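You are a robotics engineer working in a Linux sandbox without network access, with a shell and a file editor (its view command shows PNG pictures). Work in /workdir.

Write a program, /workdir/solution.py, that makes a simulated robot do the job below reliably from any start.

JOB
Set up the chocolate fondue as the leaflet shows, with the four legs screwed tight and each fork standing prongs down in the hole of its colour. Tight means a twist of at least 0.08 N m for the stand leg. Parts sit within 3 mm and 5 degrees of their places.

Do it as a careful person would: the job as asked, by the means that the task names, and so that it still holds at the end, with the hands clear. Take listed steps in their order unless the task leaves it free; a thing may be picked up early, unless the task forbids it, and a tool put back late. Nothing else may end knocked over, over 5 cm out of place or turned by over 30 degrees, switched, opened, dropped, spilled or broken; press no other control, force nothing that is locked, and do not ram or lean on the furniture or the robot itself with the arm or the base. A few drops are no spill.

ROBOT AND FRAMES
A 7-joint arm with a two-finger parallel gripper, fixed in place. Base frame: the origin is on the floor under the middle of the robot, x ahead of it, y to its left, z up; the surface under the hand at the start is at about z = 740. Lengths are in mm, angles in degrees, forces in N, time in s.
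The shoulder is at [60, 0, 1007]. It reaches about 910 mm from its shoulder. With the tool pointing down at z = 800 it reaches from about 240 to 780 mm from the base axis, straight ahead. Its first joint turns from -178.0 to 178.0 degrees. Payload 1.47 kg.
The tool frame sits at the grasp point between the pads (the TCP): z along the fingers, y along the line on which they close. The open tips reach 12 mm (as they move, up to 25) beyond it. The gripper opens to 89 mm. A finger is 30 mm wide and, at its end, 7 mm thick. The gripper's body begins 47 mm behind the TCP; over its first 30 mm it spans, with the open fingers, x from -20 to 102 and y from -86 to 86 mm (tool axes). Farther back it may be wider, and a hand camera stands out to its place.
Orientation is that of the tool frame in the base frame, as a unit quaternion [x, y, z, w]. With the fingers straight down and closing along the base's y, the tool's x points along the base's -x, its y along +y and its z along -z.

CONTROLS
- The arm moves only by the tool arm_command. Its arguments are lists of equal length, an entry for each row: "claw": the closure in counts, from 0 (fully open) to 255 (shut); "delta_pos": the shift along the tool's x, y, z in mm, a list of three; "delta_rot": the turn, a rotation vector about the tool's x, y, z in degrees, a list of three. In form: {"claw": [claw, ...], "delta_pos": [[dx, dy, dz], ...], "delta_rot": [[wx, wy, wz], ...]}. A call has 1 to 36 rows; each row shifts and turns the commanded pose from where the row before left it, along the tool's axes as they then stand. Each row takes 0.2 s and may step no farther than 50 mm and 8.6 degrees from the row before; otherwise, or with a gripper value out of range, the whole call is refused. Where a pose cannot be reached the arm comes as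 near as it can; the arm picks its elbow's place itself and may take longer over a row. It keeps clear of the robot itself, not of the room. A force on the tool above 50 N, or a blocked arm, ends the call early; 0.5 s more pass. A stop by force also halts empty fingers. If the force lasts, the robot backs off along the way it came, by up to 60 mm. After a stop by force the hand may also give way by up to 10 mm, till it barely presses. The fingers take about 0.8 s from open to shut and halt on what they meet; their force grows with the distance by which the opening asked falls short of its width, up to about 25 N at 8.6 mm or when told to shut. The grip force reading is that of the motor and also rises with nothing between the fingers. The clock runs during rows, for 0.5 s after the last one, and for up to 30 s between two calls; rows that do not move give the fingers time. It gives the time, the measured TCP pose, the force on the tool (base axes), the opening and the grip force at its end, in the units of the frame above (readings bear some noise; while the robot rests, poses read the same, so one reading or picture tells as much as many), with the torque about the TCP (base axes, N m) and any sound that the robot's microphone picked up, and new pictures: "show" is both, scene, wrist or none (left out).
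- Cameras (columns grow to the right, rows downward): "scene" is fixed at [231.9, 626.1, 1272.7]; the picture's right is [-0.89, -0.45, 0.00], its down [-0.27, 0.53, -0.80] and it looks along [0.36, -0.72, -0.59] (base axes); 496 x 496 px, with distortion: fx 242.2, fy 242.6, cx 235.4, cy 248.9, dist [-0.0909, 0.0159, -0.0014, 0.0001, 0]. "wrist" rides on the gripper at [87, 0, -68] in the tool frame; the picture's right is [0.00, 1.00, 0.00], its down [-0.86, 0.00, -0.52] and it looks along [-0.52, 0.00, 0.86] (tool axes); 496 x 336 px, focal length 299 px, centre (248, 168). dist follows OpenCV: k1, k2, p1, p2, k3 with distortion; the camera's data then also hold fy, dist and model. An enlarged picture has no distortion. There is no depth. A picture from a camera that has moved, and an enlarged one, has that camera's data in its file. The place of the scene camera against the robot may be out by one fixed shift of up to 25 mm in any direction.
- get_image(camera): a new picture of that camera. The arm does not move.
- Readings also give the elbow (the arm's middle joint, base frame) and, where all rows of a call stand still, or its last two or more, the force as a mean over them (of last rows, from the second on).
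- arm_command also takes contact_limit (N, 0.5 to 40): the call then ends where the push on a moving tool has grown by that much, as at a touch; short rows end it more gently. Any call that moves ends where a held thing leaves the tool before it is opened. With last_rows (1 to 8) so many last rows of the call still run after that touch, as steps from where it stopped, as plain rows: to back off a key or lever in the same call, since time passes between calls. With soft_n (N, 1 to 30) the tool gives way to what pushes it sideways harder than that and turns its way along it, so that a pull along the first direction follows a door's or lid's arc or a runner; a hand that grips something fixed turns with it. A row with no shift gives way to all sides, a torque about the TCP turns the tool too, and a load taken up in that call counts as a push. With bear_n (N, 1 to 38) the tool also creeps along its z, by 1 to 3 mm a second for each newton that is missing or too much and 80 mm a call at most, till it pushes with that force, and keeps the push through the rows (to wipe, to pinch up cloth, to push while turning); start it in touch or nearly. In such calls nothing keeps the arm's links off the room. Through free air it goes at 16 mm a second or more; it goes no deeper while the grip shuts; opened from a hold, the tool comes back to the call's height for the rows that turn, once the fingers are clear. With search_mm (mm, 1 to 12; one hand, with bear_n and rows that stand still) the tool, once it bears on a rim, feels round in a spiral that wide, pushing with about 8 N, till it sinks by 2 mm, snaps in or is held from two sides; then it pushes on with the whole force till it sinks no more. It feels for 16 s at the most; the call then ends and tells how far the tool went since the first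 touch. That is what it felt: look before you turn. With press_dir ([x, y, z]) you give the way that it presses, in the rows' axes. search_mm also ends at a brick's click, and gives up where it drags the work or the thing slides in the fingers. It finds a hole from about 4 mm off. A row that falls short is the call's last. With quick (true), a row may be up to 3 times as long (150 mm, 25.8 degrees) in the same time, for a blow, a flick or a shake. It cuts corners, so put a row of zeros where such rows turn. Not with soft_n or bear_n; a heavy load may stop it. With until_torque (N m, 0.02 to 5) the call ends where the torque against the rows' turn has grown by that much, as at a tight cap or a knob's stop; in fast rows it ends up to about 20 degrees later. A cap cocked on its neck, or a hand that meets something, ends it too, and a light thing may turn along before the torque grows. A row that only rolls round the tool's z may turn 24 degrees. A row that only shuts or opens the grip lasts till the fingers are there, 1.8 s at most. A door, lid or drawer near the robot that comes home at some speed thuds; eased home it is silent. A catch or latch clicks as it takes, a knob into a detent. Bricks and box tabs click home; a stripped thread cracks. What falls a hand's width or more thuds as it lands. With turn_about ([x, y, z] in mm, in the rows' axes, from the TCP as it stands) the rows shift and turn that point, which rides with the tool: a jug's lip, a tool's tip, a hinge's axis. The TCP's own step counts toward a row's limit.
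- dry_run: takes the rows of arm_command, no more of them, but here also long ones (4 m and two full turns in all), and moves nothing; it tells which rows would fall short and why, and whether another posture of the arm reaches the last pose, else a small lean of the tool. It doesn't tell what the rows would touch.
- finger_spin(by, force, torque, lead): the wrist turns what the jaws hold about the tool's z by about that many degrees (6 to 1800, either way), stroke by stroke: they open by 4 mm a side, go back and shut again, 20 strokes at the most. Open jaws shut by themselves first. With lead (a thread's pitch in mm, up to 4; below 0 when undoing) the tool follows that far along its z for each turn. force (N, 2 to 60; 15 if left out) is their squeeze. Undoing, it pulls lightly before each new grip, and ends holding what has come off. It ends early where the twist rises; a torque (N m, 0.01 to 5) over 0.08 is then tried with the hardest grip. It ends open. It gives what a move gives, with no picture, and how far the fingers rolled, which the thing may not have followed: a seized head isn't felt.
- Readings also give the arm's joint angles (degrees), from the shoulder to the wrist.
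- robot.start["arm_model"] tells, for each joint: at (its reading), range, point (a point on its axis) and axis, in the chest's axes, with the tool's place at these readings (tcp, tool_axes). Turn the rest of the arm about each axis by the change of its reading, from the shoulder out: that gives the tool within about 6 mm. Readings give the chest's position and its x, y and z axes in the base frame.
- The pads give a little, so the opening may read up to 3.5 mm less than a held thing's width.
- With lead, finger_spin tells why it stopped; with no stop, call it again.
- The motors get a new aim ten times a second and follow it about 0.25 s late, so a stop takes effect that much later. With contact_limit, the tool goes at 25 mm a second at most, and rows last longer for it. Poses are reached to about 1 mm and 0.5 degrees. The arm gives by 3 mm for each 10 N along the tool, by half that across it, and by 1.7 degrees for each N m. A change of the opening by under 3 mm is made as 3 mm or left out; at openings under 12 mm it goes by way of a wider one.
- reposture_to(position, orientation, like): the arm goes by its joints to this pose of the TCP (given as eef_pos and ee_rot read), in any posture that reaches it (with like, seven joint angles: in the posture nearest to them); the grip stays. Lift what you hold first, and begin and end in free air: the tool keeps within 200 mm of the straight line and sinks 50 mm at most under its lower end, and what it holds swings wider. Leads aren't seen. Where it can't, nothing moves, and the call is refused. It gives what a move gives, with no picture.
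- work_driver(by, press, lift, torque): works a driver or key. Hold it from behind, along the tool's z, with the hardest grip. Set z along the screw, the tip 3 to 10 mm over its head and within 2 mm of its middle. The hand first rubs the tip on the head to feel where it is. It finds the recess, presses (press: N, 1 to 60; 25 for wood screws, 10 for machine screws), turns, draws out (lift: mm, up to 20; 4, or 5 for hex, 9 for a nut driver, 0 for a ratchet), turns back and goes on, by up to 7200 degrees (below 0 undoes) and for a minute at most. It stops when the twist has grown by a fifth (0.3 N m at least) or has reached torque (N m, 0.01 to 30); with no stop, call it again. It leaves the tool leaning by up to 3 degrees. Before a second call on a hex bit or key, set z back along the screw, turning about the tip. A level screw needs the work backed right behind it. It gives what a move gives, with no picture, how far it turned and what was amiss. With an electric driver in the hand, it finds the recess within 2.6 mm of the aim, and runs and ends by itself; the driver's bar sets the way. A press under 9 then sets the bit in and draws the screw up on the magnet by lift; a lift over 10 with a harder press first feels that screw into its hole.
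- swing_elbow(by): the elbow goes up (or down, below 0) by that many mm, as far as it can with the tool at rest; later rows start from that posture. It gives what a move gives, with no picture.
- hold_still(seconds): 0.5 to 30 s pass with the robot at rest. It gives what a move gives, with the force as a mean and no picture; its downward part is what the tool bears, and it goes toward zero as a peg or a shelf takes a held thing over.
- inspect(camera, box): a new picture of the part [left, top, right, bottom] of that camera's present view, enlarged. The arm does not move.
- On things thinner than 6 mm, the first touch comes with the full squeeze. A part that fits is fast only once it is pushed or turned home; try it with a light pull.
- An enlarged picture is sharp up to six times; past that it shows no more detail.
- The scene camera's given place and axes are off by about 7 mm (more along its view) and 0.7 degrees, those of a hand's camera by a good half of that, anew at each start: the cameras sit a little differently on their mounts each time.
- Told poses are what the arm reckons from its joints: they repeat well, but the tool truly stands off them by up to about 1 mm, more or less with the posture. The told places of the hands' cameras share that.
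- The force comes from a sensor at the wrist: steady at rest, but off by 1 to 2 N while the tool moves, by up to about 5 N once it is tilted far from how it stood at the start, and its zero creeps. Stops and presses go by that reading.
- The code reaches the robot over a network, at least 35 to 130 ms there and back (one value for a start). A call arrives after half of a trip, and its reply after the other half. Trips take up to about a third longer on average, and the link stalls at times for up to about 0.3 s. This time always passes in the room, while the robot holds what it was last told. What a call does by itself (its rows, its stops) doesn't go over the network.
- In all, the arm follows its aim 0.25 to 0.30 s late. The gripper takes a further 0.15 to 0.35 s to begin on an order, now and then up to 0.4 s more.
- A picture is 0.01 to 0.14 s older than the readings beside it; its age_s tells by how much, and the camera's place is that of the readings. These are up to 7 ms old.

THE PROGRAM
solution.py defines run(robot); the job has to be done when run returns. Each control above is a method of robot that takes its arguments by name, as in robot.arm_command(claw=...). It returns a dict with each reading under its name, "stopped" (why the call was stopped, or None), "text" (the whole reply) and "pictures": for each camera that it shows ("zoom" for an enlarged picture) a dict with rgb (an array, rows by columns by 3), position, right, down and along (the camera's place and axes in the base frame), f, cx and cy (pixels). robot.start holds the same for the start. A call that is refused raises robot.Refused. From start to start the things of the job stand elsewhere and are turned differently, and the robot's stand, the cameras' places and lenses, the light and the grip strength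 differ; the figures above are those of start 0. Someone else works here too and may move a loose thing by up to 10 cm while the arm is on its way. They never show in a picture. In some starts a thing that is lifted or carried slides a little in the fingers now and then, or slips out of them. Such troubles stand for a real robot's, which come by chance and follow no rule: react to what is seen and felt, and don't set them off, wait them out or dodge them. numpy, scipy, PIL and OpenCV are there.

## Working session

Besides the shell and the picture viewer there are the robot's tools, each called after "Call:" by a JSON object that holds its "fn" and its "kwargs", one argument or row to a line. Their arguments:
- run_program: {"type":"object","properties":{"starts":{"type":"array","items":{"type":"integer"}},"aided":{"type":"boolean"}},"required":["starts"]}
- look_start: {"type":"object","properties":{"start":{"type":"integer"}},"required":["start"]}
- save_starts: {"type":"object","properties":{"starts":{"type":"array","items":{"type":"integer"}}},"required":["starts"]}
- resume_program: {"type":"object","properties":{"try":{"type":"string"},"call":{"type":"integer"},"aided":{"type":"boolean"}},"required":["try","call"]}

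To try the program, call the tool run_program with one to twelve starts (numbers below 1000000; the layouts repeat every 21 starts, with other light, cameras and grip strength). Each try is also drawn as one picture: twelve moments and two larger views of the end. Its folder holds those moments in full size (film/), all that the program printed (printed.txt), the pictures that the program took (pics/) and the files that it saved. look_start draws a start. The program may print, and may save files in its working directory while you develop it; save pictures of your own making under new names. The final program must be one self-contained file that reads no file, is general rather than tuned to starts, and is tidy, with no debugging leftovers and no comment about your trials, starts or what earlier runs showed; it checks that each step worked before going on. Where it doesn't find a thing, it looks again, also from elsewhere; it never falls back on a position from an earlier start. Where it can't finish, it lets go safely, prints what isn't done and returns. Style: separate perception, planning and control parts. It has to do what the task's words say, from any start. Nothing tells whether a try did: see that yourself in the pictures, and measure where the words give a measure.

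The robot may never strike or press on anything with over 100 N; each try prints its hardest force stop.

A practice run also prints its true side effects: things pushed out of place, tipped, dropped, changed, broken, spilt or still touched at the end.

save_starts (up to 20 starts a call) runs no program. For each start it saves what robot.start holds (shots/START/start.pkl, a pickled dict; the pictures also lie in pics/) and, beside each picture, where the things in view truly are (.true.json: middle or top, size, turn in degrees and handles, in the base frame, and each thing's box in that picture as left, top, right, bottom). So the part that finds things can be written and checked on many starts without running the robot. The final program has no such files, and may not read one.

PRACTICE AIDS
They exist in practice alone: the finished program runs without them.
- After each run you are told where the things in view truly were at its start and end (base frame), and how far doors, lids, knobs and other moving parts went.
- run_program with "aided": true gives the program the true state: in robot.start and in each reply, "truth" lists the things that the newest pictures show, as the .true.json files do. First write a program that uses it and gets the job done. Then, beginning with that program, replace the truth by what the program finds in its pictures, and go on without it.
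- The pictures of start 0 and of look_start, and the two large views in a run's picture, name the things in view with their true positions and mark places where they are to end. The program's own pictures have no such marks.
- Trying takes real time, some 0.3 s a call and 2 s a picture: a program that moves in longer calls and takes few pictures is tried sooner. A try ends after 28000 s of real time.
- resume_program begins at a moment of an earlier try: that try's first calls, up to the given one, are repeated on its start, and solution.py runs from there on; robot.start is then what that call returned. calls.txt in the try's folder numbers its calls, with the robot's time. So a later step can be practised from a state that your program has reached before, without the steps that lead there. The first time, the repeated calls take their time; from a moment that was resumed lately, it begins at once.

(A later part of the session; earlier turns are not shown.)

```bash
cd /workdir && cat src/35_plan.py src/37_grasp.py
```

```text
# ======================================================================================
# Planning: clearance and routes
# ======================================================================================

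DOWN = turn(X, 180)     # the tool pointing down, its camera toward +x
CLEARANCE = 12.0        # kept by a travelling hand and its load
LOOSE_TOP = 80.0        # the height of the tallest loose part
ALOFT = 1100.0          # a height at which the arm may change its posture freely
NO_LOAD = np.zeros((0, 2, 3))
ROBOT_BASE = revolve([(80, 0), (80, 350), (0, 350)], shift(*SHOULDER[:2], TABLE), 25)


def hand_boxes(opening):
    """The fingers as they are, and the rest of the hand with some room round it."""
    return np.concatenate([finger_boxes(opening), BODY_BOXES + [[-3], [3]]])


def load_boxes(kind, hold):
    """A held part as a few boxes in the tool frame."""
    points = apply(inverse(hold), kind.surface)
    pieces = np.array_split(points[np.argsort(points[:, np.argmax(np.ptp(points, axis=0))])], 5)
    return np.array([[piece.min(0) - 1, piece.max(0) + 1] for piece in pieces])


def gap(points, tool, boxes, most=20.0):
    """How near boxes that ride with the tool come to these points; most if they are farther off."""
    def beyond(local, low, high):
        return np.maximum(low[:, None] - local, local - high[:, None])

    back, least = inverse(tool), most
    local = back[:3, :3] @ points.T + back[:3, 3:]
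    local = local.compress(beyond(local, boxes[:, 0].min(0), boxes[:, 1].max(0)).max(0) < most, 1)
    for low, high in boxes if local.size else ():
        outside = beyond(local, low, high)
        outside = outside.compress(outside.max(0) < least, 1)
        if outside.size:
            least = min(least, (np.linalg.norm(np.maximum(outside, 0), axis=0) + np.minimum(outside.max(0), 0)).min())
    return least


def lowest(tool, boxes):
    """The height of the boxes' lowest corner above the table."""
    return apply(tool, corners(boxes).reshape(-1, 3))[:, 2].min() - TABLE


def arm_is_clear(points, joints):
    """Whether the forearm and the wrist keep away from the table and from these points."""
    tool, origins, _ = chain(joints)
    spine = [origins[3], origins[4], apply(tool, -HAND[2] * Z), apply(tool, -190 * Z)]
    balls = np.vstack([np.linspace(a, b, count) for a, b, count in zip(spine, spine[1:], (6, 3, 3))]
                      + [apply(tool, [-260 * Z])])
    near = points[points[:, 2] > balls[:, 2].min() - 70]
    return balls[:, 2].min() > TABLE + 70 and not np.any(np.linalg.norm(near[:, None] - balls, axis=-1) < 68)


def backed(tool, length):
    return tool @ shift(z=-length)


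def sweeps(start, goal):
    """Ways from start to goal on an arc round the robot, with the tool turning one way or the other."""
    quaternion = Rotation.from_matrix((goal @ inverse(start))[:3, :3]).as_quat()
    twist = wrap(2 * np.degrees(np.arctan2(quaternion[2], quaternion[3])))
    swing = rotation_vector(turn(Z, -twist) @ goal @ inverse(start))
    a, b = start[:3, 3] - SHOULDER, goal[:3, 3] - SHOULDER
    arc = wrap(heading(b) - heading(a))
    for yaw in sorted((twist - 360, twist, twist + 360), key=lambda angle: abs(angle - arc))[:2]:
        length = np.linalg.norm(b - a) * (1 + abs(arc) / 800)
        count = int(max(length / 30, np.hypot(yaw, np.linalg.norm(swing)) / 7)) + 1
        share = np.linspace(0, 1, count + 1)[1:]
        radius = np.interp(share, [0, 1], [np.hypot(*a[:2]), np.hypot(*b[:2])])
        position = radius[:, None] * direction(heading(a) + share * arc) + np.outer(a[2] + share * (b[2] - a[2]), Z)
        rotation = turn(Z, share * yaw) @ turn(unit(swing), share * np.linalg.norm(swing)) @ start
        yield list(pose(rotation[:, :3, :3], position + SHOULDER))


def find_route(start, joints, goal, points, hand, load=NO_LOAD):
    """The lowest clear way (up, across, down) and the posture at its end; None if there is none.

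    A load is carried low. An empty hand passes over whatever may stand loose on the table.
    """
    boxes, solid = np.concatenate([hand, load]), np.vstack([points, ROBOT_BASE])
    floor = CLEARANCE if len(load) else LOOSE_TOP + CLEARANCE

    def is_free(tool):
        return lowest(tool, boxes) > floor and gap(solid, tool, boxes, CLEARANCE) >= CLEARANCE

    def way_up(tool, height):
        """Straight up, or slanting toward the robot where that is blocked or out of reach."""
        rise = max(height - tool[2, 3], 0)
        off = shift(z=min(rise, 15)) @ tool
        for slope in (0, 0.3, 0.7, 1.2):
            high = shift(*max(rise - 15, 0) * (Z - slope * direction(bearing_of(tool[:3, 3])))) @ off
            way = steps(off, high, 20, 7)
            if (is_free(high) and np.any(postures(high)[:, 3] > STRAIGHT_ELBOW + 14)
                    and all(gap(points, t, boxes if slope else hand, 2) > 0.5 for t in [off] + way)):
                return ([off] + way if rise else []) + [high]
        return None

    for height in min(start[2, 3], goal[2, 3]) + np.array([0, 20, 40, 70, 100, 140, 190, 250, 320]):
        up, down = way_up(start, height), way_up(goal, height)
        for across in sweeps(up[-1], down[-1]) if up and down else []:
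            if all(map(is_free, across)):
                route = up + across + down[::-1] + [goal]
                path = track(joints, route)
                if path and all(arm_is_clear(points[::7], q) for q in path[::-3]):
                    return route, path[-1]
    return None


def find_escape(start, joints, points, boxes):
    """A way in small steps to the free air over the table, and the posture there; None if there is none."""
    solid = np.vstack([points, ROBOT_BASE])

    def remaining(tool):
        return max(ALOFT - tool[2, 3], 0) + max(abs(np.hypot(*(tool[:3, 3] - SHOULDER)[:2]) - 470) - 70, 0)

    def room_at(tool):
        return min(lowest(tool, boxes), gap(solid, tool, boxes, 2 * CLEARANCE))

    def moves(tool):
        inward = -direction(bearing_of(tool[:3, 3]))
        for way in (Z, inward, Z + inward, Z - inward, -tool[:3, 2], np.cross(Z, inward), np.cross(inward, Z)):
            yield shift(*20 * unit(way)) @ tool
        if angle_between(tool[:3, 2], -Z) > 7:
            yield tool @ turn(unit(np.cross(Z, -tool[2, :3])), 7)

    queue, seen, order = [(0, 0, [start], joints, room_at(start))], set(), itertools.count(1)
    while queue and len(seen) < 4000:
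        _, _, way, joints, room = heapq.heappop(queue)
        if remaining(way[-1]) == 0:
            return way, joints
        for tool in moves(way[-1]):
            key = (*np.round(tool[:3, 3] / 10), *np.round(tool[:3, 2] * 10))
            more = room_at(tool)
            path = key not in seen and more >= min(room - 0.2, CLEARANCE) and track(joints, [tool])
            if path and arm_is_clear(points[::7], path[0]):
                seen.add(key)
                rank = remaining(tool) + 0.5 * strain(path[0]) + 2 * len(way) - more
                heapq.heappush(queue, (rank, next(order), way + [tool], path[0], more))
    return None


def looking_at(point, range_, bearing, slant, roll=0.0):
    """The tool's pose for a camera that looks at point, toward the bearing and this far off plumb."""
    camera = turn(Z, bearing) @ turn(Y, -slant) @ turn(Z, roll) @ frame(-Z, -Y)
    return pose(position=point) @ camera @ shift(z=-range_) @ inverse(CAMERA_IN_TOOL)


def bearing_of(point):
    return heading(point - SHOULDER)


def overhead(point, range_, yaw=None, least_slant=0):
    """An easy pose from which the camera looks down at this point, the picture's top toward yaw."""
    bearing = bearing_of(point)
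    options = []
    for slant in (0, 8, -8, 16, -16, 24, -24, 32, -32, 42):
        tool = looking_at(point, range_, bearing, slant, 0 if yaw is None else wrap(yaw - bearing))
        joints = easiest_posture(tool)
        if joints is not None and abs(slant) >= least_slant:
            options.append((strain(joints) + 2 * abs(slant) + max(0, 25 - joints[5]), slant, tool))
    return min(options)[2] if options else None


# ======================================================================================
# Planning: grasps and transfers
# ======================================================================================

APPROACH = 70.0         # how far from a part the hand stops to look at it
ANY_SPIN = np.arange(0, 360, 15.0)
LEANS = (0, 8, -8, 16, -16, 25, -25, 35, -35)


@dataclass(eq=False)
class Grasp:
    hold: np.ndarray        # the tool's pose in the part's frame
    width: float            # of the part between the pads
    opening: float          # with which the fingers come
    cost: float
    skew: np.ndarray = field(default_factory=pose)      # how the closing fingers turn the part

    def entry(self, at):
        return at @ self.skew @ self.hold


def grasps_from_above(width, room, tip_height, bite, radius=0.0, leans=LEANS, cost=0.0):
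    """Grasps on an upright part, across its middle or, with a radius, on its wall.

    The pads cover `bite` of it, and their lowest corner stays at tip_height.
    """
    for yaw, lean, flip in itertools.product(ANY_SPIN, leans, (0, 180) if radius else (0,)):
        sine, cosine = abs(np.sin(np.radians(lean))), np.cos(np.radians(lean))
        centre = turn(Z, yaw) @ shift(0, radius, tip_height + bite) @ turn(Z, flip) @ turn(Y, lean) @ DOWN
        beyond = (bite - 15 * sine) / cosine
        if beyond > 3:
            yield Grasp(backed(centre, tip_depth(width) - beyond), width, width + room, cost + 1.5 * abs(lean))


def grasps_on_rod(part, width, heights, leans, rolls, skews=(0,), cost=0.0):
    """Grasps at these heights of a rod that lies, where it is this wide.

    The tool leans along the rod, is rolled about it, and may come skew to it.
    """
    axis = np.outer(span(40, 0.5), Z)
    wider = part.kind.surface[np.abs(part.kind.surface[:, 1]) > width / 2 + 0.5]

    def on_pads(tips, points):
        local = apply(inverse(tips), points)
        return points[(np.abs(local[:, 0]) < 15) & (local[:, 2] < 0)]

    for height, lean, roll, skew, flip in itertools.product(heights, leans, rolls, skews, (0, 180)):
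        below = min(apply(part.at, height * Z)[2] - TABLE - 1.6, 11)
        opening = width + 12 + 0.6 * abs(skew)
        turned = turn(Z, roll) @ turn(Y, 90 + lean) @ turn(Z, flip)
        corner = 15 * abs(turned[0, 0]) + (opening / 2 + 7) * abs(turned[0, 1])
        tips = turned @ shift(z=(below - corner) / turned[0, 2])
        cover = tips[0, 3] / np.cos(np.radians(roll)) + 15 * abs(np.sin(np.radians(lean)))
        if cover > 2.5:
            tips = shift(z=height - on_pads(tips, axis)[:, 2].mean()) @ tips
            if not len(on_pads(tips, wider)):
                more = abs(roll) + 3 * abs(skew) + 10 * max(6 - cover, 0) + 0.5 * abs(height - heights[0])
                yield Grasp(backed(tips, tip_depth(width)), width, opening, cost + more,
                            shift(z=height) @ turn(X, skew) @ shift(z=-height))


def grasps_for(part):
    kind = part.kind
    if kind is FORK:
        return [*grasps_on_rod(part, 12, [125], span(48, 6), span(30, 7.5))]
    if kind is LEG and not upright(part.at):
        return [*grasps_on_rod(part, 16, [55, 63, 34], span(50, 10), span(12, 6)),
                *grasps_on_rod(part, 16, [50, 62, 38], span(50, 10), span(8, 8), (-35, -20, 20, 35)),
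                *grasps_on_rod(part, 22.4, [5], span(56, 8), span(8, 8), cost=60)]
    if kind is LEG:
        return [*grasps_from_above(16, 14, 47, 22, leans=(0, 15, -15, 30, -30, 45, -45))]
    if kind is HOLDER:
        return [*grasps_from_above(47, 14, 8, 7.6)]
    if kind is TEA_LIGHT:
        return [*grasps_from_above(38.4, 14, 11.5, 6.5)]
    if kind is RING:
        return [*grasps_from_above(27, 14, 3, 10.5, 54.5)]
    if kind is POT:
        return [*grasps_from_above(8, 16, 34, 28, 49.5)]
    if kind is LID:
        return [*grasps_from_above(26, 16, 25, 16)]
    return [*grasps_from_above(55.4, 14, 15, 17), *grasps_from_above(8, 14, 15, 17, 23.7, cost=15)]


def spun(at, spins=ANY_SPIN):
    """The poses that a part has when it is turned about its own axis."""
    return list(at @ turn(Z, np.asarray(spins, float)))


def free_spots(scene, part, count=3):
    """Roomy places on the table within easy reach, for putting a part down."""
    points = scene.obstacles(without=part)[::5, :2]
    radius, bearing = grid(np.arange(340, 640, 20.0), bearing_of(scene.board[:3, 3]) + span(66, 3))
    spots = radius[:, None] * direction(bearing) + SHOULDER * [1, 1, 0]
    room = cKDTree(points).query(spots[:, :2])[0]
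    cost = 0.25 * np.abs(radius - 480) + 0.05 * np.linalg.norm(spots[:, :2] - part.middle[:2], axis=1) - np.minimum(room, 100)
    chosen = []
    for spot in spots[np.argsort(cost)]:
        on_mat = apply(inverse(scene.board), spot)[1] > MAT_END + 60
        if on_mat and scene.is_open(spot, 45) and all(np.linalg.norm(spot - other) > 70 for other in chosen):
            chosen.append(spot)
            if len(chosen) == count:
                break
    return chosen


def resting_places(scene, part, rest, headings=(0,)):
    """Poses in which the part rests on the table in this way, turned by these angles from the robot's bearing."""
    points = cKDTree(scene.obstacles(without=part))
    centred = shift(*-apply(rest, part.kind.middle)[:2]) @ rest
    places = [shift(*spot) @ turn(Z, bearing_of(spot) + angle) @ centred
              for spot in free_spots(scene, part, 5) for angle in headings]
    rooms = [points.query(apply(at, part.kind.surface[::7]), distance_upper_bound=40)[0].min() for at in places]
    ends = [apply(at, np.outer(part.kind.box[:, 2], Z)) for at in places]
    return [at for at, room, both in zip(places, rooms, ends) if room > 15 and all(scene.is_open(e, 25) for e in both)]


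@dataclass
class Transfer:
    grasp: Grasp
    posture: np.ndarray     # of the arm as it comes to the part
    target: np.ndarray      # the part's pose at the end
    cost: float


class Planner:
    """Chooses how to take one part and how to put it down."""

    def __init__(self, scene, part):
        self.part, self.points = part, scene.obstacles(without=part)
        self.tree, self.stances = cKDTree(self.points), {}

    def stance(self, tool, opening, rise):
        """The cost and posture of a tool that comes down by rise and leaves along its axis."""
        key = (*np.round(tool[:3].ravel(), 2), opening, rise)
        if key not in self.stances:
            self.stances[key] = self.rate(tool, opening, rise)
        return self.stances[key]

    def rate(self, tool, opening, rise):
        boxes = hand_boxes(opening)
        found = postures(tool) if lowest(tool, boxes) > 0.8 else []
        if not len(found):
            return np.inf, None
        near = self.points[self.tree.query_ball_point(backed(tool, 90)[:3, 3], 220)]
        ways = ([backed(tool, length) for length in np.linspace(0, APPROACH, 4)]
                + [shift(z=height) @ tool for height in np.arange(rise, 0, -25)])
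        room = 10.0
        for way in ways:
            room = gap(near, way, boxes, room)
            if room < 1.2 or lowest(way, boxes) < 0.8:
                return np.inf, None
        for joints in found[np.argsort(strain(found))][:60:6]:
            if arm_is_clear(self.points[::7], joints):
                wrist = chain(joints)[1][4] - SHOULDER
                stretch = max(np.linalg.norm(wrist + way[:3, 3] - tool[:3, 3]) for way in ways) - FULL_STRETCH
                return (strain(joints) + 0.6 * (10 - room) ** 2 + 2 * max(25 - lowest(tool, BODY_BOXES), 0)
                        + 2 * max(stretch + 20, 0)), joints
        return np.inf, None

    def picks(self, grasps):
        """(cost, grasp, posture) for the grasps that can be made, the best first."""
        own, found, best = self.part.points, [], np.inf
        for grasp in sorted(grasps, key=lambda g: g.cost):
            if grasp.cost > best + 60:
                break
            tool = grasp.entry(self.part.at)
            cost, joints = self.stance(tool, grasp.opening, 0)
            if joints is not None and gap(own, tool, hand_boxes(grasp.opening), 3) > 2:
                found.append((cost + grasp.cost, grasp, joints))
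                best = min(best, found[-1][0])
        return sorted(found, key=lambda pick: pick[0])

    def placings(self, grasp, start, targets, rise):
        """(cost, target) for the targets at which a part that is held so can be put down."""
        for target in targets:
            tips = lowest(target @ grasp.hold, finger_boxes(grasp.width))
            target = shift(z=np.clip(1 - tips, 0, 8 * (not upright(target)))) @ target
            tool = target @ grasp.hold
            arc = turn(Z, bearing_of(tool[:3, 3]) - bearing_of(start[:3, 3]))
            cost = self.stance(tool, grasp.width + RELEASE, rise)[0]
            if cost < np.inf:
                yield cost + 0.15 * np.linalg.norm(rotation_vector(inverse(arc @ start) @ tool)), target

    def carry(self, grasp, start, joints, target, rise):
        """The route that brings the held part to `rise` above the target, if it can go on down from there."""
        tool = target @ grasp.hold
        route = find_route(start, joints, shift(z=rise) @ tool, self.points, hand_boxes(grasp.width),
                           load_boxes(self.part.kind, grasp.hold))
        path = route and track(route[1], steps(shift(z=rise + 0.1) @ tool, tool, 20, 7)
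                               + steps(tool, backed(tool, APPROACH), 20, 7))
        return route[0] if path and all(arm_is_clear(self.points[::7], q) for q in path) else None

    def transfer(self, grasps, targets, rise, limit=np.inf):
        """The best way to move the part to one of the targets; None if there is none within the limit of cost."""
        options, best = [], limit
        for cost, grasp, joints in self.picks(grasps):
            if cost > best or len(options) > 600:
                break
            for more, target in self.placings(grasp, grasp.entry(self.part.at), targets, rise):
                options.append(Transfer(grasp, joints, target, cost + more))
                best = min(best, cost + more + 20)
        for plan in sorted(options, key=lambda option: option.cost)[:30]:
            start = plan.grasp.entry(self.part.at)
            reached = track(plan.posture, steps(start, backed(start, APPROACH), 20, 7))
            if plan.cost < limit and reached and self.carry(plan.grasp, start, plan.posture, plan.target, rise):
                return replace(plan, posture=reached[-1])
        return None


def low_views(scene, part):
    """Poses of the tool from which the camera sees under a part's rim, from different sides, the easiest first."""
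    planner, options = Planner(scene, part), []
    for offset, slant, roll in itertools.product(span(120, 20), (62, 55), (180, 0)):
        tool = looking_at(part.middle, 270, bearing_of(part.middle) + offset, slant, roll)
        cost = planner.stance(tool, FULL_OPENING, 0)[0]
        sight = np.linspace(part.middle, apply(tool, CAMERA_IN_TOOL[:3, 3]), 12)[3:]
        if cost < np.inf and lowest(tool, hand_boxes(FULL_OPENING)) > 40:
            options.append((cost + 62 - slant + max(35 - planner.tree.query(sight)[0].min(), 0), offset, tool))
    chosen = []
    for _, offset, tool in sorted(options, key=lambda option: option[0]):
        if all(abs(offset - other) > 30 for other, _ in chosen):
            chosen.append((offset, tool))
    return [tool for _, tool in chosen]
```

```bash
cd /workdir && cat src/38_seats.py src/40_arm.py src/45_eyes.py
```

```text
# ======================================================================================
# Planning: where the parts go
# ======================================================================================


@dataclass
class Seat:
    """The place of one part, in the board's frame."""

    name: str
    kind: Kind
    at: np.ndarray
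    depth: float            # how far above the seat the part may first touch something
    drop: float = 0.0       # how far above the seat it is let go
    spins: tuple = tuple(ANY_SPIN)
    on: Kind = None         # a part on which it is to be centred
    hole: int = None
    play: float = 2.5       # how much higher than that it may bear
    probes: tuple = ((0, 0), (0, 0))    # tries: shifted across the pads, and turned

    @property
    def rise(self):
        """How far above the place of letting go the part is brought."""
        return self.depth - self.drop + 14

    def place(self, scene):
        at = scene.board @ self.at
        bases = [part for part in scene.parts if part.kind is self.on and part.placed]
        return shift(*(bases[0].at - at)[:2, 3]) @ at if bases else at

    def targets(self, scene):
        return spun(shift(z=self.drop) @ self.place(scene), self.spins)


def side(y):
    return "left" if y > 0 else "right"


def corner(x, y):
    return ("back " if x > 0 else "front ") + side(y)


RING_HEIGHT = BOARD_TOP + LEG_SHOULDER
POT_HEIGHT = RING_HEIGHT - 1
SEATS = (
    [Seat(f"{corner(x, y)} leg", LEG, shift(x, y, BOARD_TOP), STUD_TOP - BOARD_TOP, 6.0, play=1.0) for x, y in STUDS]
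    + [Seat("tea light holder", HOLDER, shift(z=16), 6.0),
       Seat("tea light", TEA_LIGHT, shift(z=22.7), 9.0, on=HOLDER),
       Seat("ring", RING, shift(z=RING_HEIGHT), 9.5, spins=(0, 90, 180, 270),
            probes=tuple((0, yaw) for yaw in (0, 1.5, -1.5, 3, -3))),
       Seat("pot", POT, shift(z=POT_HEIGHT), 15.0, spins=(180,)),
       Seat("lid", LID, shift(z=POT_HEIGHT + 54.5), 7.0, on=POT)]
    + [Seat(f"{corner(x, y)} dish", DISH, shift(x, y, 16), 6.0) for x, y in DISH_SEATS]
    + [Seat(f"{('inner', 'middle', 'outer')[i % 3]} {side(HOLES[i][1])} fork", FORK, shift(*HOLES[i], 24), 60.0, hole=i,
            play=5.0, probes=((0, 0), (-4, 0), (4, 0)))
       for i in (0, 3, 4, 5, 1, 2)])
TABLE_RISE = 15.0


def sits(kind, at, place):
    """Whether a part at this pose is in its place."""
    turned = kind is POT and abs(wrap(heading(at[:3, 0]) - heading(place[:3, 0]))) > 4
    return (distance(at, place) < 2.6 and abs(at[2, 3] - place[2, 3]) < 3.0 and not turned
            and angle_between(at[:3, 2], Z) < (6 if kind is FORK else 3))


def at_rest(kind, at):
    """The pose in which a part comes to rest when it is let go on the table at this one."""
    if upright(at):
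        return shift(*at[:2, 3]) @ turn(Z, heading(at[:3, 0])) @ STANDING
    return shift(*at[:2, 3]) @ turn(Z, heading(at[:3, 2])) @ kind.rests[kind is FORK].pose


def easy_places(scene, part):
    """Poses on the table from which the part is easy to take."""
    if part.kind in (LEG, FORK) and not (part.kind is LEG and upright(part.at)):
        rest = part.kind.rests[part.kind is FORK].pose
        return [at for place in resting_places(scene, part, rest, (180, 130, 230))[:6] for at in spun(place, (0, 15, -15))]
    return [at for place in resting_places(scene, part, STANDING)[:3] for at in spun(place, ANY_SPIN[::2])]


def plan_move(scene, part, seat):
    """The next transfer that brings the part nearer to its seat, and whether it ends there.

    A leg that lies is first stood up, to be taken along its axis. A part that can be taken only
    awkwardly, or not so that it goes into its seat, is first put down within easy reach.
    """
    planner, grasps = Planner(scene, part), grasps_for(part)
    ends = part.kind is not LEG or upright(part.at)
    if ends:
        direct = [grasp for grasp in grasps if part.kind is not LEG or grasp.cost == 0]
        onward = (direct, seat.targets(scene), seat.rise)
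    else:
        places = resting_places(scene, part, STANDING)[:3]
        onward = (grasps, [at for place in places for at in spun(place, ANY_SPIN[::2])], TABLE_RISE)
    plan = planner.transfer(*onward, limit=130 + 100 * part.moves)
    if plan:
        return plan, ends
    plan = planner.transfer(grasps, easy_places(scene, part), TABLE_RISE)
    if plan:
        return plan, False
    plan = planner.transfer(*onward)
    if plan:
        return plan, ends
    raise Trouble(f"the {part.kind.name} can't be reached")


# ======================================================================================
# Control: the arm and the gripper
# ======================================================================================


def claw_for(opening):
    return int(round(255 * (1 - min(opening / FULL_OPENING, 1))))


class Arm:
    """The robot, moved by poses of its tool."""

    def __init__(self, robot):
        self.robot, self.claw = robot, 0
        self.note(robot.start)

    def note(self, reply):
        self.tool = pose(Rotation.from_quat(reply["ee_rot"]).as_matrix(), reply["eef_pos"])
        self.joints, self.force = np.array(reply["joint angles"]), np.array(reply["wrist_force"])
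        self.opening, self.stopped, self.steady = reply["gripper_width"], reply.get("stopped"), False
        return reply

    def rows(self, poses, **options):
        """Sends the tool through these poses, one to a row; False if it was stopped on the way."""
        for first in range(0, len(poses), 36):
            part = poses[first:first + 36]
            part = steps(self.tool, part[0], 45, 8) + part[1:] if len(part) < 30 else part
            moves = [inverse(a) @ b for a, b in zip([self.tool] + part, part)]
            self.note(self.robot.arm_command(
                claw=[self.claw] * len(part), delta_pos=[m[:3, 3].tolist() for m in moves],
                delta_rot=[rotation_vector(m).tolist() for m in moves], **options))
            if self.stopped:
                return False
        return True

    def follow(self, poses):
        if not self.rows(poses):
            raise Trouble(f"the arm was stopped: {self.stopped}")

    def line(self, goal):
        self.follow(steps(self.tool, goal, 12, 6))

    def align(self, goal):
        """Goes to a pose nearby, and takes out what the arm falls short by."""
        for _ in range(4):
            miss = inverse(self.tool) @ goal
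            if np.linalg.norm(miss[:3, 3]) < 0.45 and np.linalg.norm(rotation_vector(miss)) < 0.3:
                return
            self.follow(steps(self.tool, goal, 12, 6) + [goal])
        if np.linalg.norm(self.tool[:3, 3] - goal[:3, 3]) > 3:
            raise Trouble("the arm does not reach its aim")

    def feel(self, goal, pace, force):
        """Goes toward a pose by `pace` mm a row till it meets this force; whether it did."""
        return not self.rows(steps(self.tool, goal, pace, 2), contact_limit=force)

    def grip(self, opening):
        """Drives the fingers to this opening; 0 grips as hard as they can."""
        if claw_for(opening) != self.claw:
            self.claw = claw_for(opening)
            self.rows([self.tool])

    def rest(self):
        if not self.steady:
            self.note(self.robot.hold_still(seconds=0.5))
            self.steady = True

    def settle_in(self, force, width):
        """Bears straight down with this force, and feels round this far for a way in."""
        self.rows([self.tool] * 3, bear_n=force, search_mm=width, press_dir=(-self.tool[2, :3]).tolist())

    def spin(self, angle, lead, torque):
        """Screws what is between the fingers down, and ends with them open."""
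        reply = self.note(self.robot.finger_spin(by=angle, lead=lead, torque=torque))
        self.claw = claw_for(self.opening)
        return reply

    def reposture(self, target, like):
        try:
            self.note(self.robot.reposture_to(position=target[:3, 3].tolist(), like=like.tolist(),
                                              orientation=Rotation.from_matrix(target[:3, :3]).as_quat().tolist()))
        except self.robot.Refused:
            return False
        if self.stopped:
            raise Trouble(f"the arm was stopped: {self.stopped}")
        return True


class Pilot:
    """Takes the empty hand from place to place without touching anything."""

    HOME = shift(430, 0, ALOFT) @ DOWN

    def __init__(self, arm):
        self.arm = arm

    def go(self, goal, points, posture=None):
        """Goes to the goal, to end in about this posture or else in an easy one."""
        arm, hand = self.arm, hand_boxes(self.arm.opening)
        wanted = easiest_posture(goal) if posture is None else posture
        if wanted is None:
            raise Trouble("a pose is out of reach")
        route = find_route(arm.tool, arm.joints, goal, points, hand)
        if route is None or (strain(route[1]) > strain(wanted) + 25 if posture is None
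                             else np.abs(route[1] - wanted).max() > 20):
            back = find_escape(goal, wanted, points, hand)
            if back:
                self.rise(points)
                self.take_posture(back[0][-1], back[1])
                route = find_route(arm.tool, arm.joints, goal, points, hand)
                if route is None or np.abs(route[1] - wanted).max() > 20:
                    route = back[0][::-1], wanted
        if route is None or track(arm.joints, route[0]) is None:
            raise Trouble("there is no clear way")
        arm.follow(route[0])

    def rise(self, points):
        """Goes up into free air."""
        arm = self.arm
        way = find_escape(arm.tool, arm.joints, points, hand_boxes(arm.opening))
        arm.follow(way[0] if way else steps(arm.tool, shift(z=max(ALOFT - arm.tool[2, 3], 0)) @ arm.tool, 15, 6))

    def take_posture(self, tool, joints):
        if not self.arm.reposture(tool, joints):
            self.arm.reposture(self.HOME, easiest_posture(self.HOME))
            if not self.arm.reposture(tool, joints):
                raise Trouble("the arm can't change its posture")


# ======================================================================================
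# Control: looking
# ======================================================================================


class Eyes:
    """Points the hand camera at things, and keeps the scene up to date with what it sees."""

    HIGH = 400.0        # the range of views from which the hand clears everything on the table

    def __init__(self, robot, arm, pilot):
        self.robot, self.arm, self.pilot = robot, arm, pilot
        self.mount, self.scene = None, None
        self.lens = self.take(robot.start["pictures"]["wrist"])

    def take(self, picture):
        return View(picture, self.mount, self.arm.tool, self.arm.opening)

    def view(self):
        self.arm.rest()
        return self.take(self.robot.get_image(camera="wrist")["pictures"]["wrist"])

    def zoom(self, points, margin=12.0):
        """An enlarged view of these points and this many mm round them."""
        self.arm.rest()
        points = apply(self.lens.tool @ inverse(self.arm.tool), points)
        size, uv = np.array(self.lens.rgb.shape[1::-1]), self.lens.project(points)
        margin = margin * self.lens.f / max(np.median(self.lens.depth(points)), 50)
        low, high = np.clip([uv.min(0) - margin, uv.max(0) + margin], 0, size)
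        half = size / 2 * max(((high - low) / size).max(), 1 / 6)
        centre = np.clip((low + high) / 2, half, size - half)
        box = np.r_[centre - half, centre + half].round().astype(int).tolist()
        return self.take(self.robot.inspect(camera="wrist", box=box)["pictures"]["zoom"])

    def go(self, tool):
        if tool is None:
            raise Trouble("a view is out of reach")
        self.pilot.go(tool, self.scene.obstacles() if self.scene else np.zeros((0, 3)))

    def view_from_above(self, point, yaw=None):
        self.go(overhead(point, self.HIGH, yaw))
        return self.view()

    def seek_board(self):
        for radius, bearing in itertools.product((570, 430), (0, 30, -30, 60, -60, 90, -90)):
            board = find_board(self.view_from_above(radius * direction(bearing) + [SHOULDER[0], 0, TABLE]))
            if board is not None:
                return board
        raise Trouble("the board was not found")

    def sweep(self, board, shift_by=(0, 0)):
        """Views that cover the table round the board."""
        spots = [(40, y) for y in (-370, -125, 125, 370)] + [(-190, y) for y in (370, 125, -125, -370)]
        return [self.view_from_above(apply(board, [x + shift_by[0], y + shift_by[1], 0])) for x, y in spots]

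    def start(self):
        """Finds the board, calibrates the camera on it and surveys the table."""
        self.arm.grip(FULL_OPENING)
        board, wide, enlarged = self.seek_board(), [], []
        for yaw in (0, 80, -80):
            wide.append(self.view_from_above(board[:3, 3], heading(board[:3, 0]) + yaw))
            for holes in (HOLES[:3], HOLES[3:]) if yaw else ():
                enlarged.append(self.zoom(apply(board, np.c_[holes, [BLOCK_TOP] * 3]), 22))
        views = self.sweep(board)
        self.mount, board = calibrate(wide + views[1:3], board)
        for view in wide + enlarged + views:
            view.mount(self.mount)
        self.scene = Scene(board)
        for fixture in FIXTURES:
            self.scene.add_boxes(find_fixture(views, fixture, board), fixture.boxes)
        for yaw in (90, 0, -90):
            self.go(board @ shift(z=160) @ turn(Z, yaw) @ DOWN)
            enlarged.append(self.zoom(apply(board, np.c_[STUDS, [STUD_TOP] * 4]), 10))
        self.mount, self.scene.board = sharpen_calibration(enlarged, self.mount, board)
        for view in wide + enlarged + views + [self.lens]:
            view.mount(self.mount)
        self.scene.hole_colours = hole_colours(enlarged[:4], self.scene.board)
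        self.take_stock(views)

    def take_stock(self, views):
        """Adds the parts that these views show and that are not known yet."""
        scene = self.scene
        for kind in KINDS:
            if scene.lacks(kind):
                for sureness, part in find_parts(views, kind, scene, scene.parts, 0.15)[:scene.lacks(kind) + 3]:
                    if scene.lacks(kind) and (sureness > kind.sure or self.confirm(part)):
                        scene.add(part)

    def close_up(self, kind, at, margin):
        return self.zoom(apply(at, kind.surface[::9]), margin)

    def measure(self, part, limit):
        """The pose of a part that rests within limit of where it is thought to be; None if it is not there."""
        kind = part.kind
        views = [self.close_up(kind, part.at, limit + 8)]
        at = pinpoint(views, kind, part.at, limit)
        if kind is LEG and not upright(at):
            other = pinpoint(views, kind, around(at, [0], [0], [180], 37 * Z)[0], 6)
            at = max(at, other, key=lambda t: likeness(views, kind, t))
        return at if likeness(views, kind, at) > 0.27 else None

    def locate(self, part, limit):
        """Corrects the part's pose by what is seen from here; False if it is not there."""
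        at = self.measure(part, limit)
        if at is not None:
            part.at = at
        return at is not None

    def confirm(self, part):
        """Whether a closer look shows the part; its pose is corrected by it."""
        self.go(overhead(part.middle, self.HIGH - 40, least_slant=24 * (part.kind is LEG and upright(part.at))))
        return self.locate(part, 6)

    def review(self, part):
        """Makes sure that the loose parts between this one and the board are still where they were."""
        scene = self.scene
        view = self.view_from_above(0.8 * part.middle + 0.2 * scene.board[:3, 3])
        doubtful = [other for other in scene.parts if not other.placed and showing([view], other.kind.outline, other.at, 0.9)
                    and likeness([view], other.kind, settle([view], other.kind, other.at, 3)) < other.kind.sure
                    and self.measure(other, 5) is None]
        gone = [other for other in doubtful if not self.confirm(other)]
        for other in gone:
            scene.parts.remove(other)
        for other in gone:
            self.search(other.kind, other.middle)
        if part in gone:
            raise Trouble(f"the {part.kind.name} was moved")

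    def search(self, kind, near=None):
        """Looks for a part of this kind that is not accounted for: round this point, then all over the table."""
        scene, lacking = self.scene, self.scene.lacks(kind)
        self.arm.grip(FULL_OPENING)
        if lacking and near is not None:
            self.take_stock([self.view_from_above(np.r_[near[:2], TABLE], yaw) for yaw in (None, bearing_of(near) + 90)])
        for offset in ((0, 0), (60, 70), (-50, -70)):
            if scene.lacks(kind) == lacking > 0:
                self.take_stock(self.sweep(scene.board, offset))

    def find_sockets(self, ring):
        """Looks under the ring's rim to see how it is turned."""
        views = []
        for tool in low_views(self.scene, ring)[:5]:
            self.go(tool)
            views.append(self.close_up(RING, ring.at, 5))
            if likeness(views[-1:], RING, settle(views[-1:], RING, ring.at, 6)) < 0.2:
                raise Missing(ring)
            at, sureness = ring_turn(views, pinpoint(views, RING, ring.at, 4))
            if len(views) > 1 and sureness > 0.3:
                ring.at, ring.keyed = at, True
                return
        raise Trouble("the ring's sockets don't show")

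    def follow_board(self, held=None):
        """Corrects the board's pose by a view from here; False if it is not there."""
        view = self.view()
        for part in self.scene.parts:
            if part.placed or part is held:
                view.hide(part.points[::3])
        board = track_board(view, self.scene.board)
        if board is not None:
            self.scene.move_board(board)
        return board is not None

    def check_board(self):
        """Looks at the board from above, and finds it anew if it was moved."""
        self.go(overhead(self.scene.board[:3, 3], self.HIGH - 30))
        if not self.follow_board():
            board = self.seek_board()
            self.scene.move_board(fit([self.view()], BOARD_OUTLINE, board, [3, 3, 0, 0, 0, 1], reaches=(4, 3, 2)))
            self.go(overhead(self.scene.board[:3, 3], self.HIGH - 30))
            self.follow_board()

    def check_seat(self, part, place):
        """Whether a part that was just let go sits at this place on the board, seen from here and from above."""
        scene, kind = self.scene, part.kind
        local = inverse(scene.board) @ place
        views = [self.close_up(kind, place, 15)]
        self.check_board()
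        place = scene.board @ local
        views.append(self.close_up(kind, place, 15))
        at, sureness = on_seat(views, kind, place)
        if sureness < 0.2:
            raise Missing(part)
        part.at = at
        return sits(kind, at, place)
```

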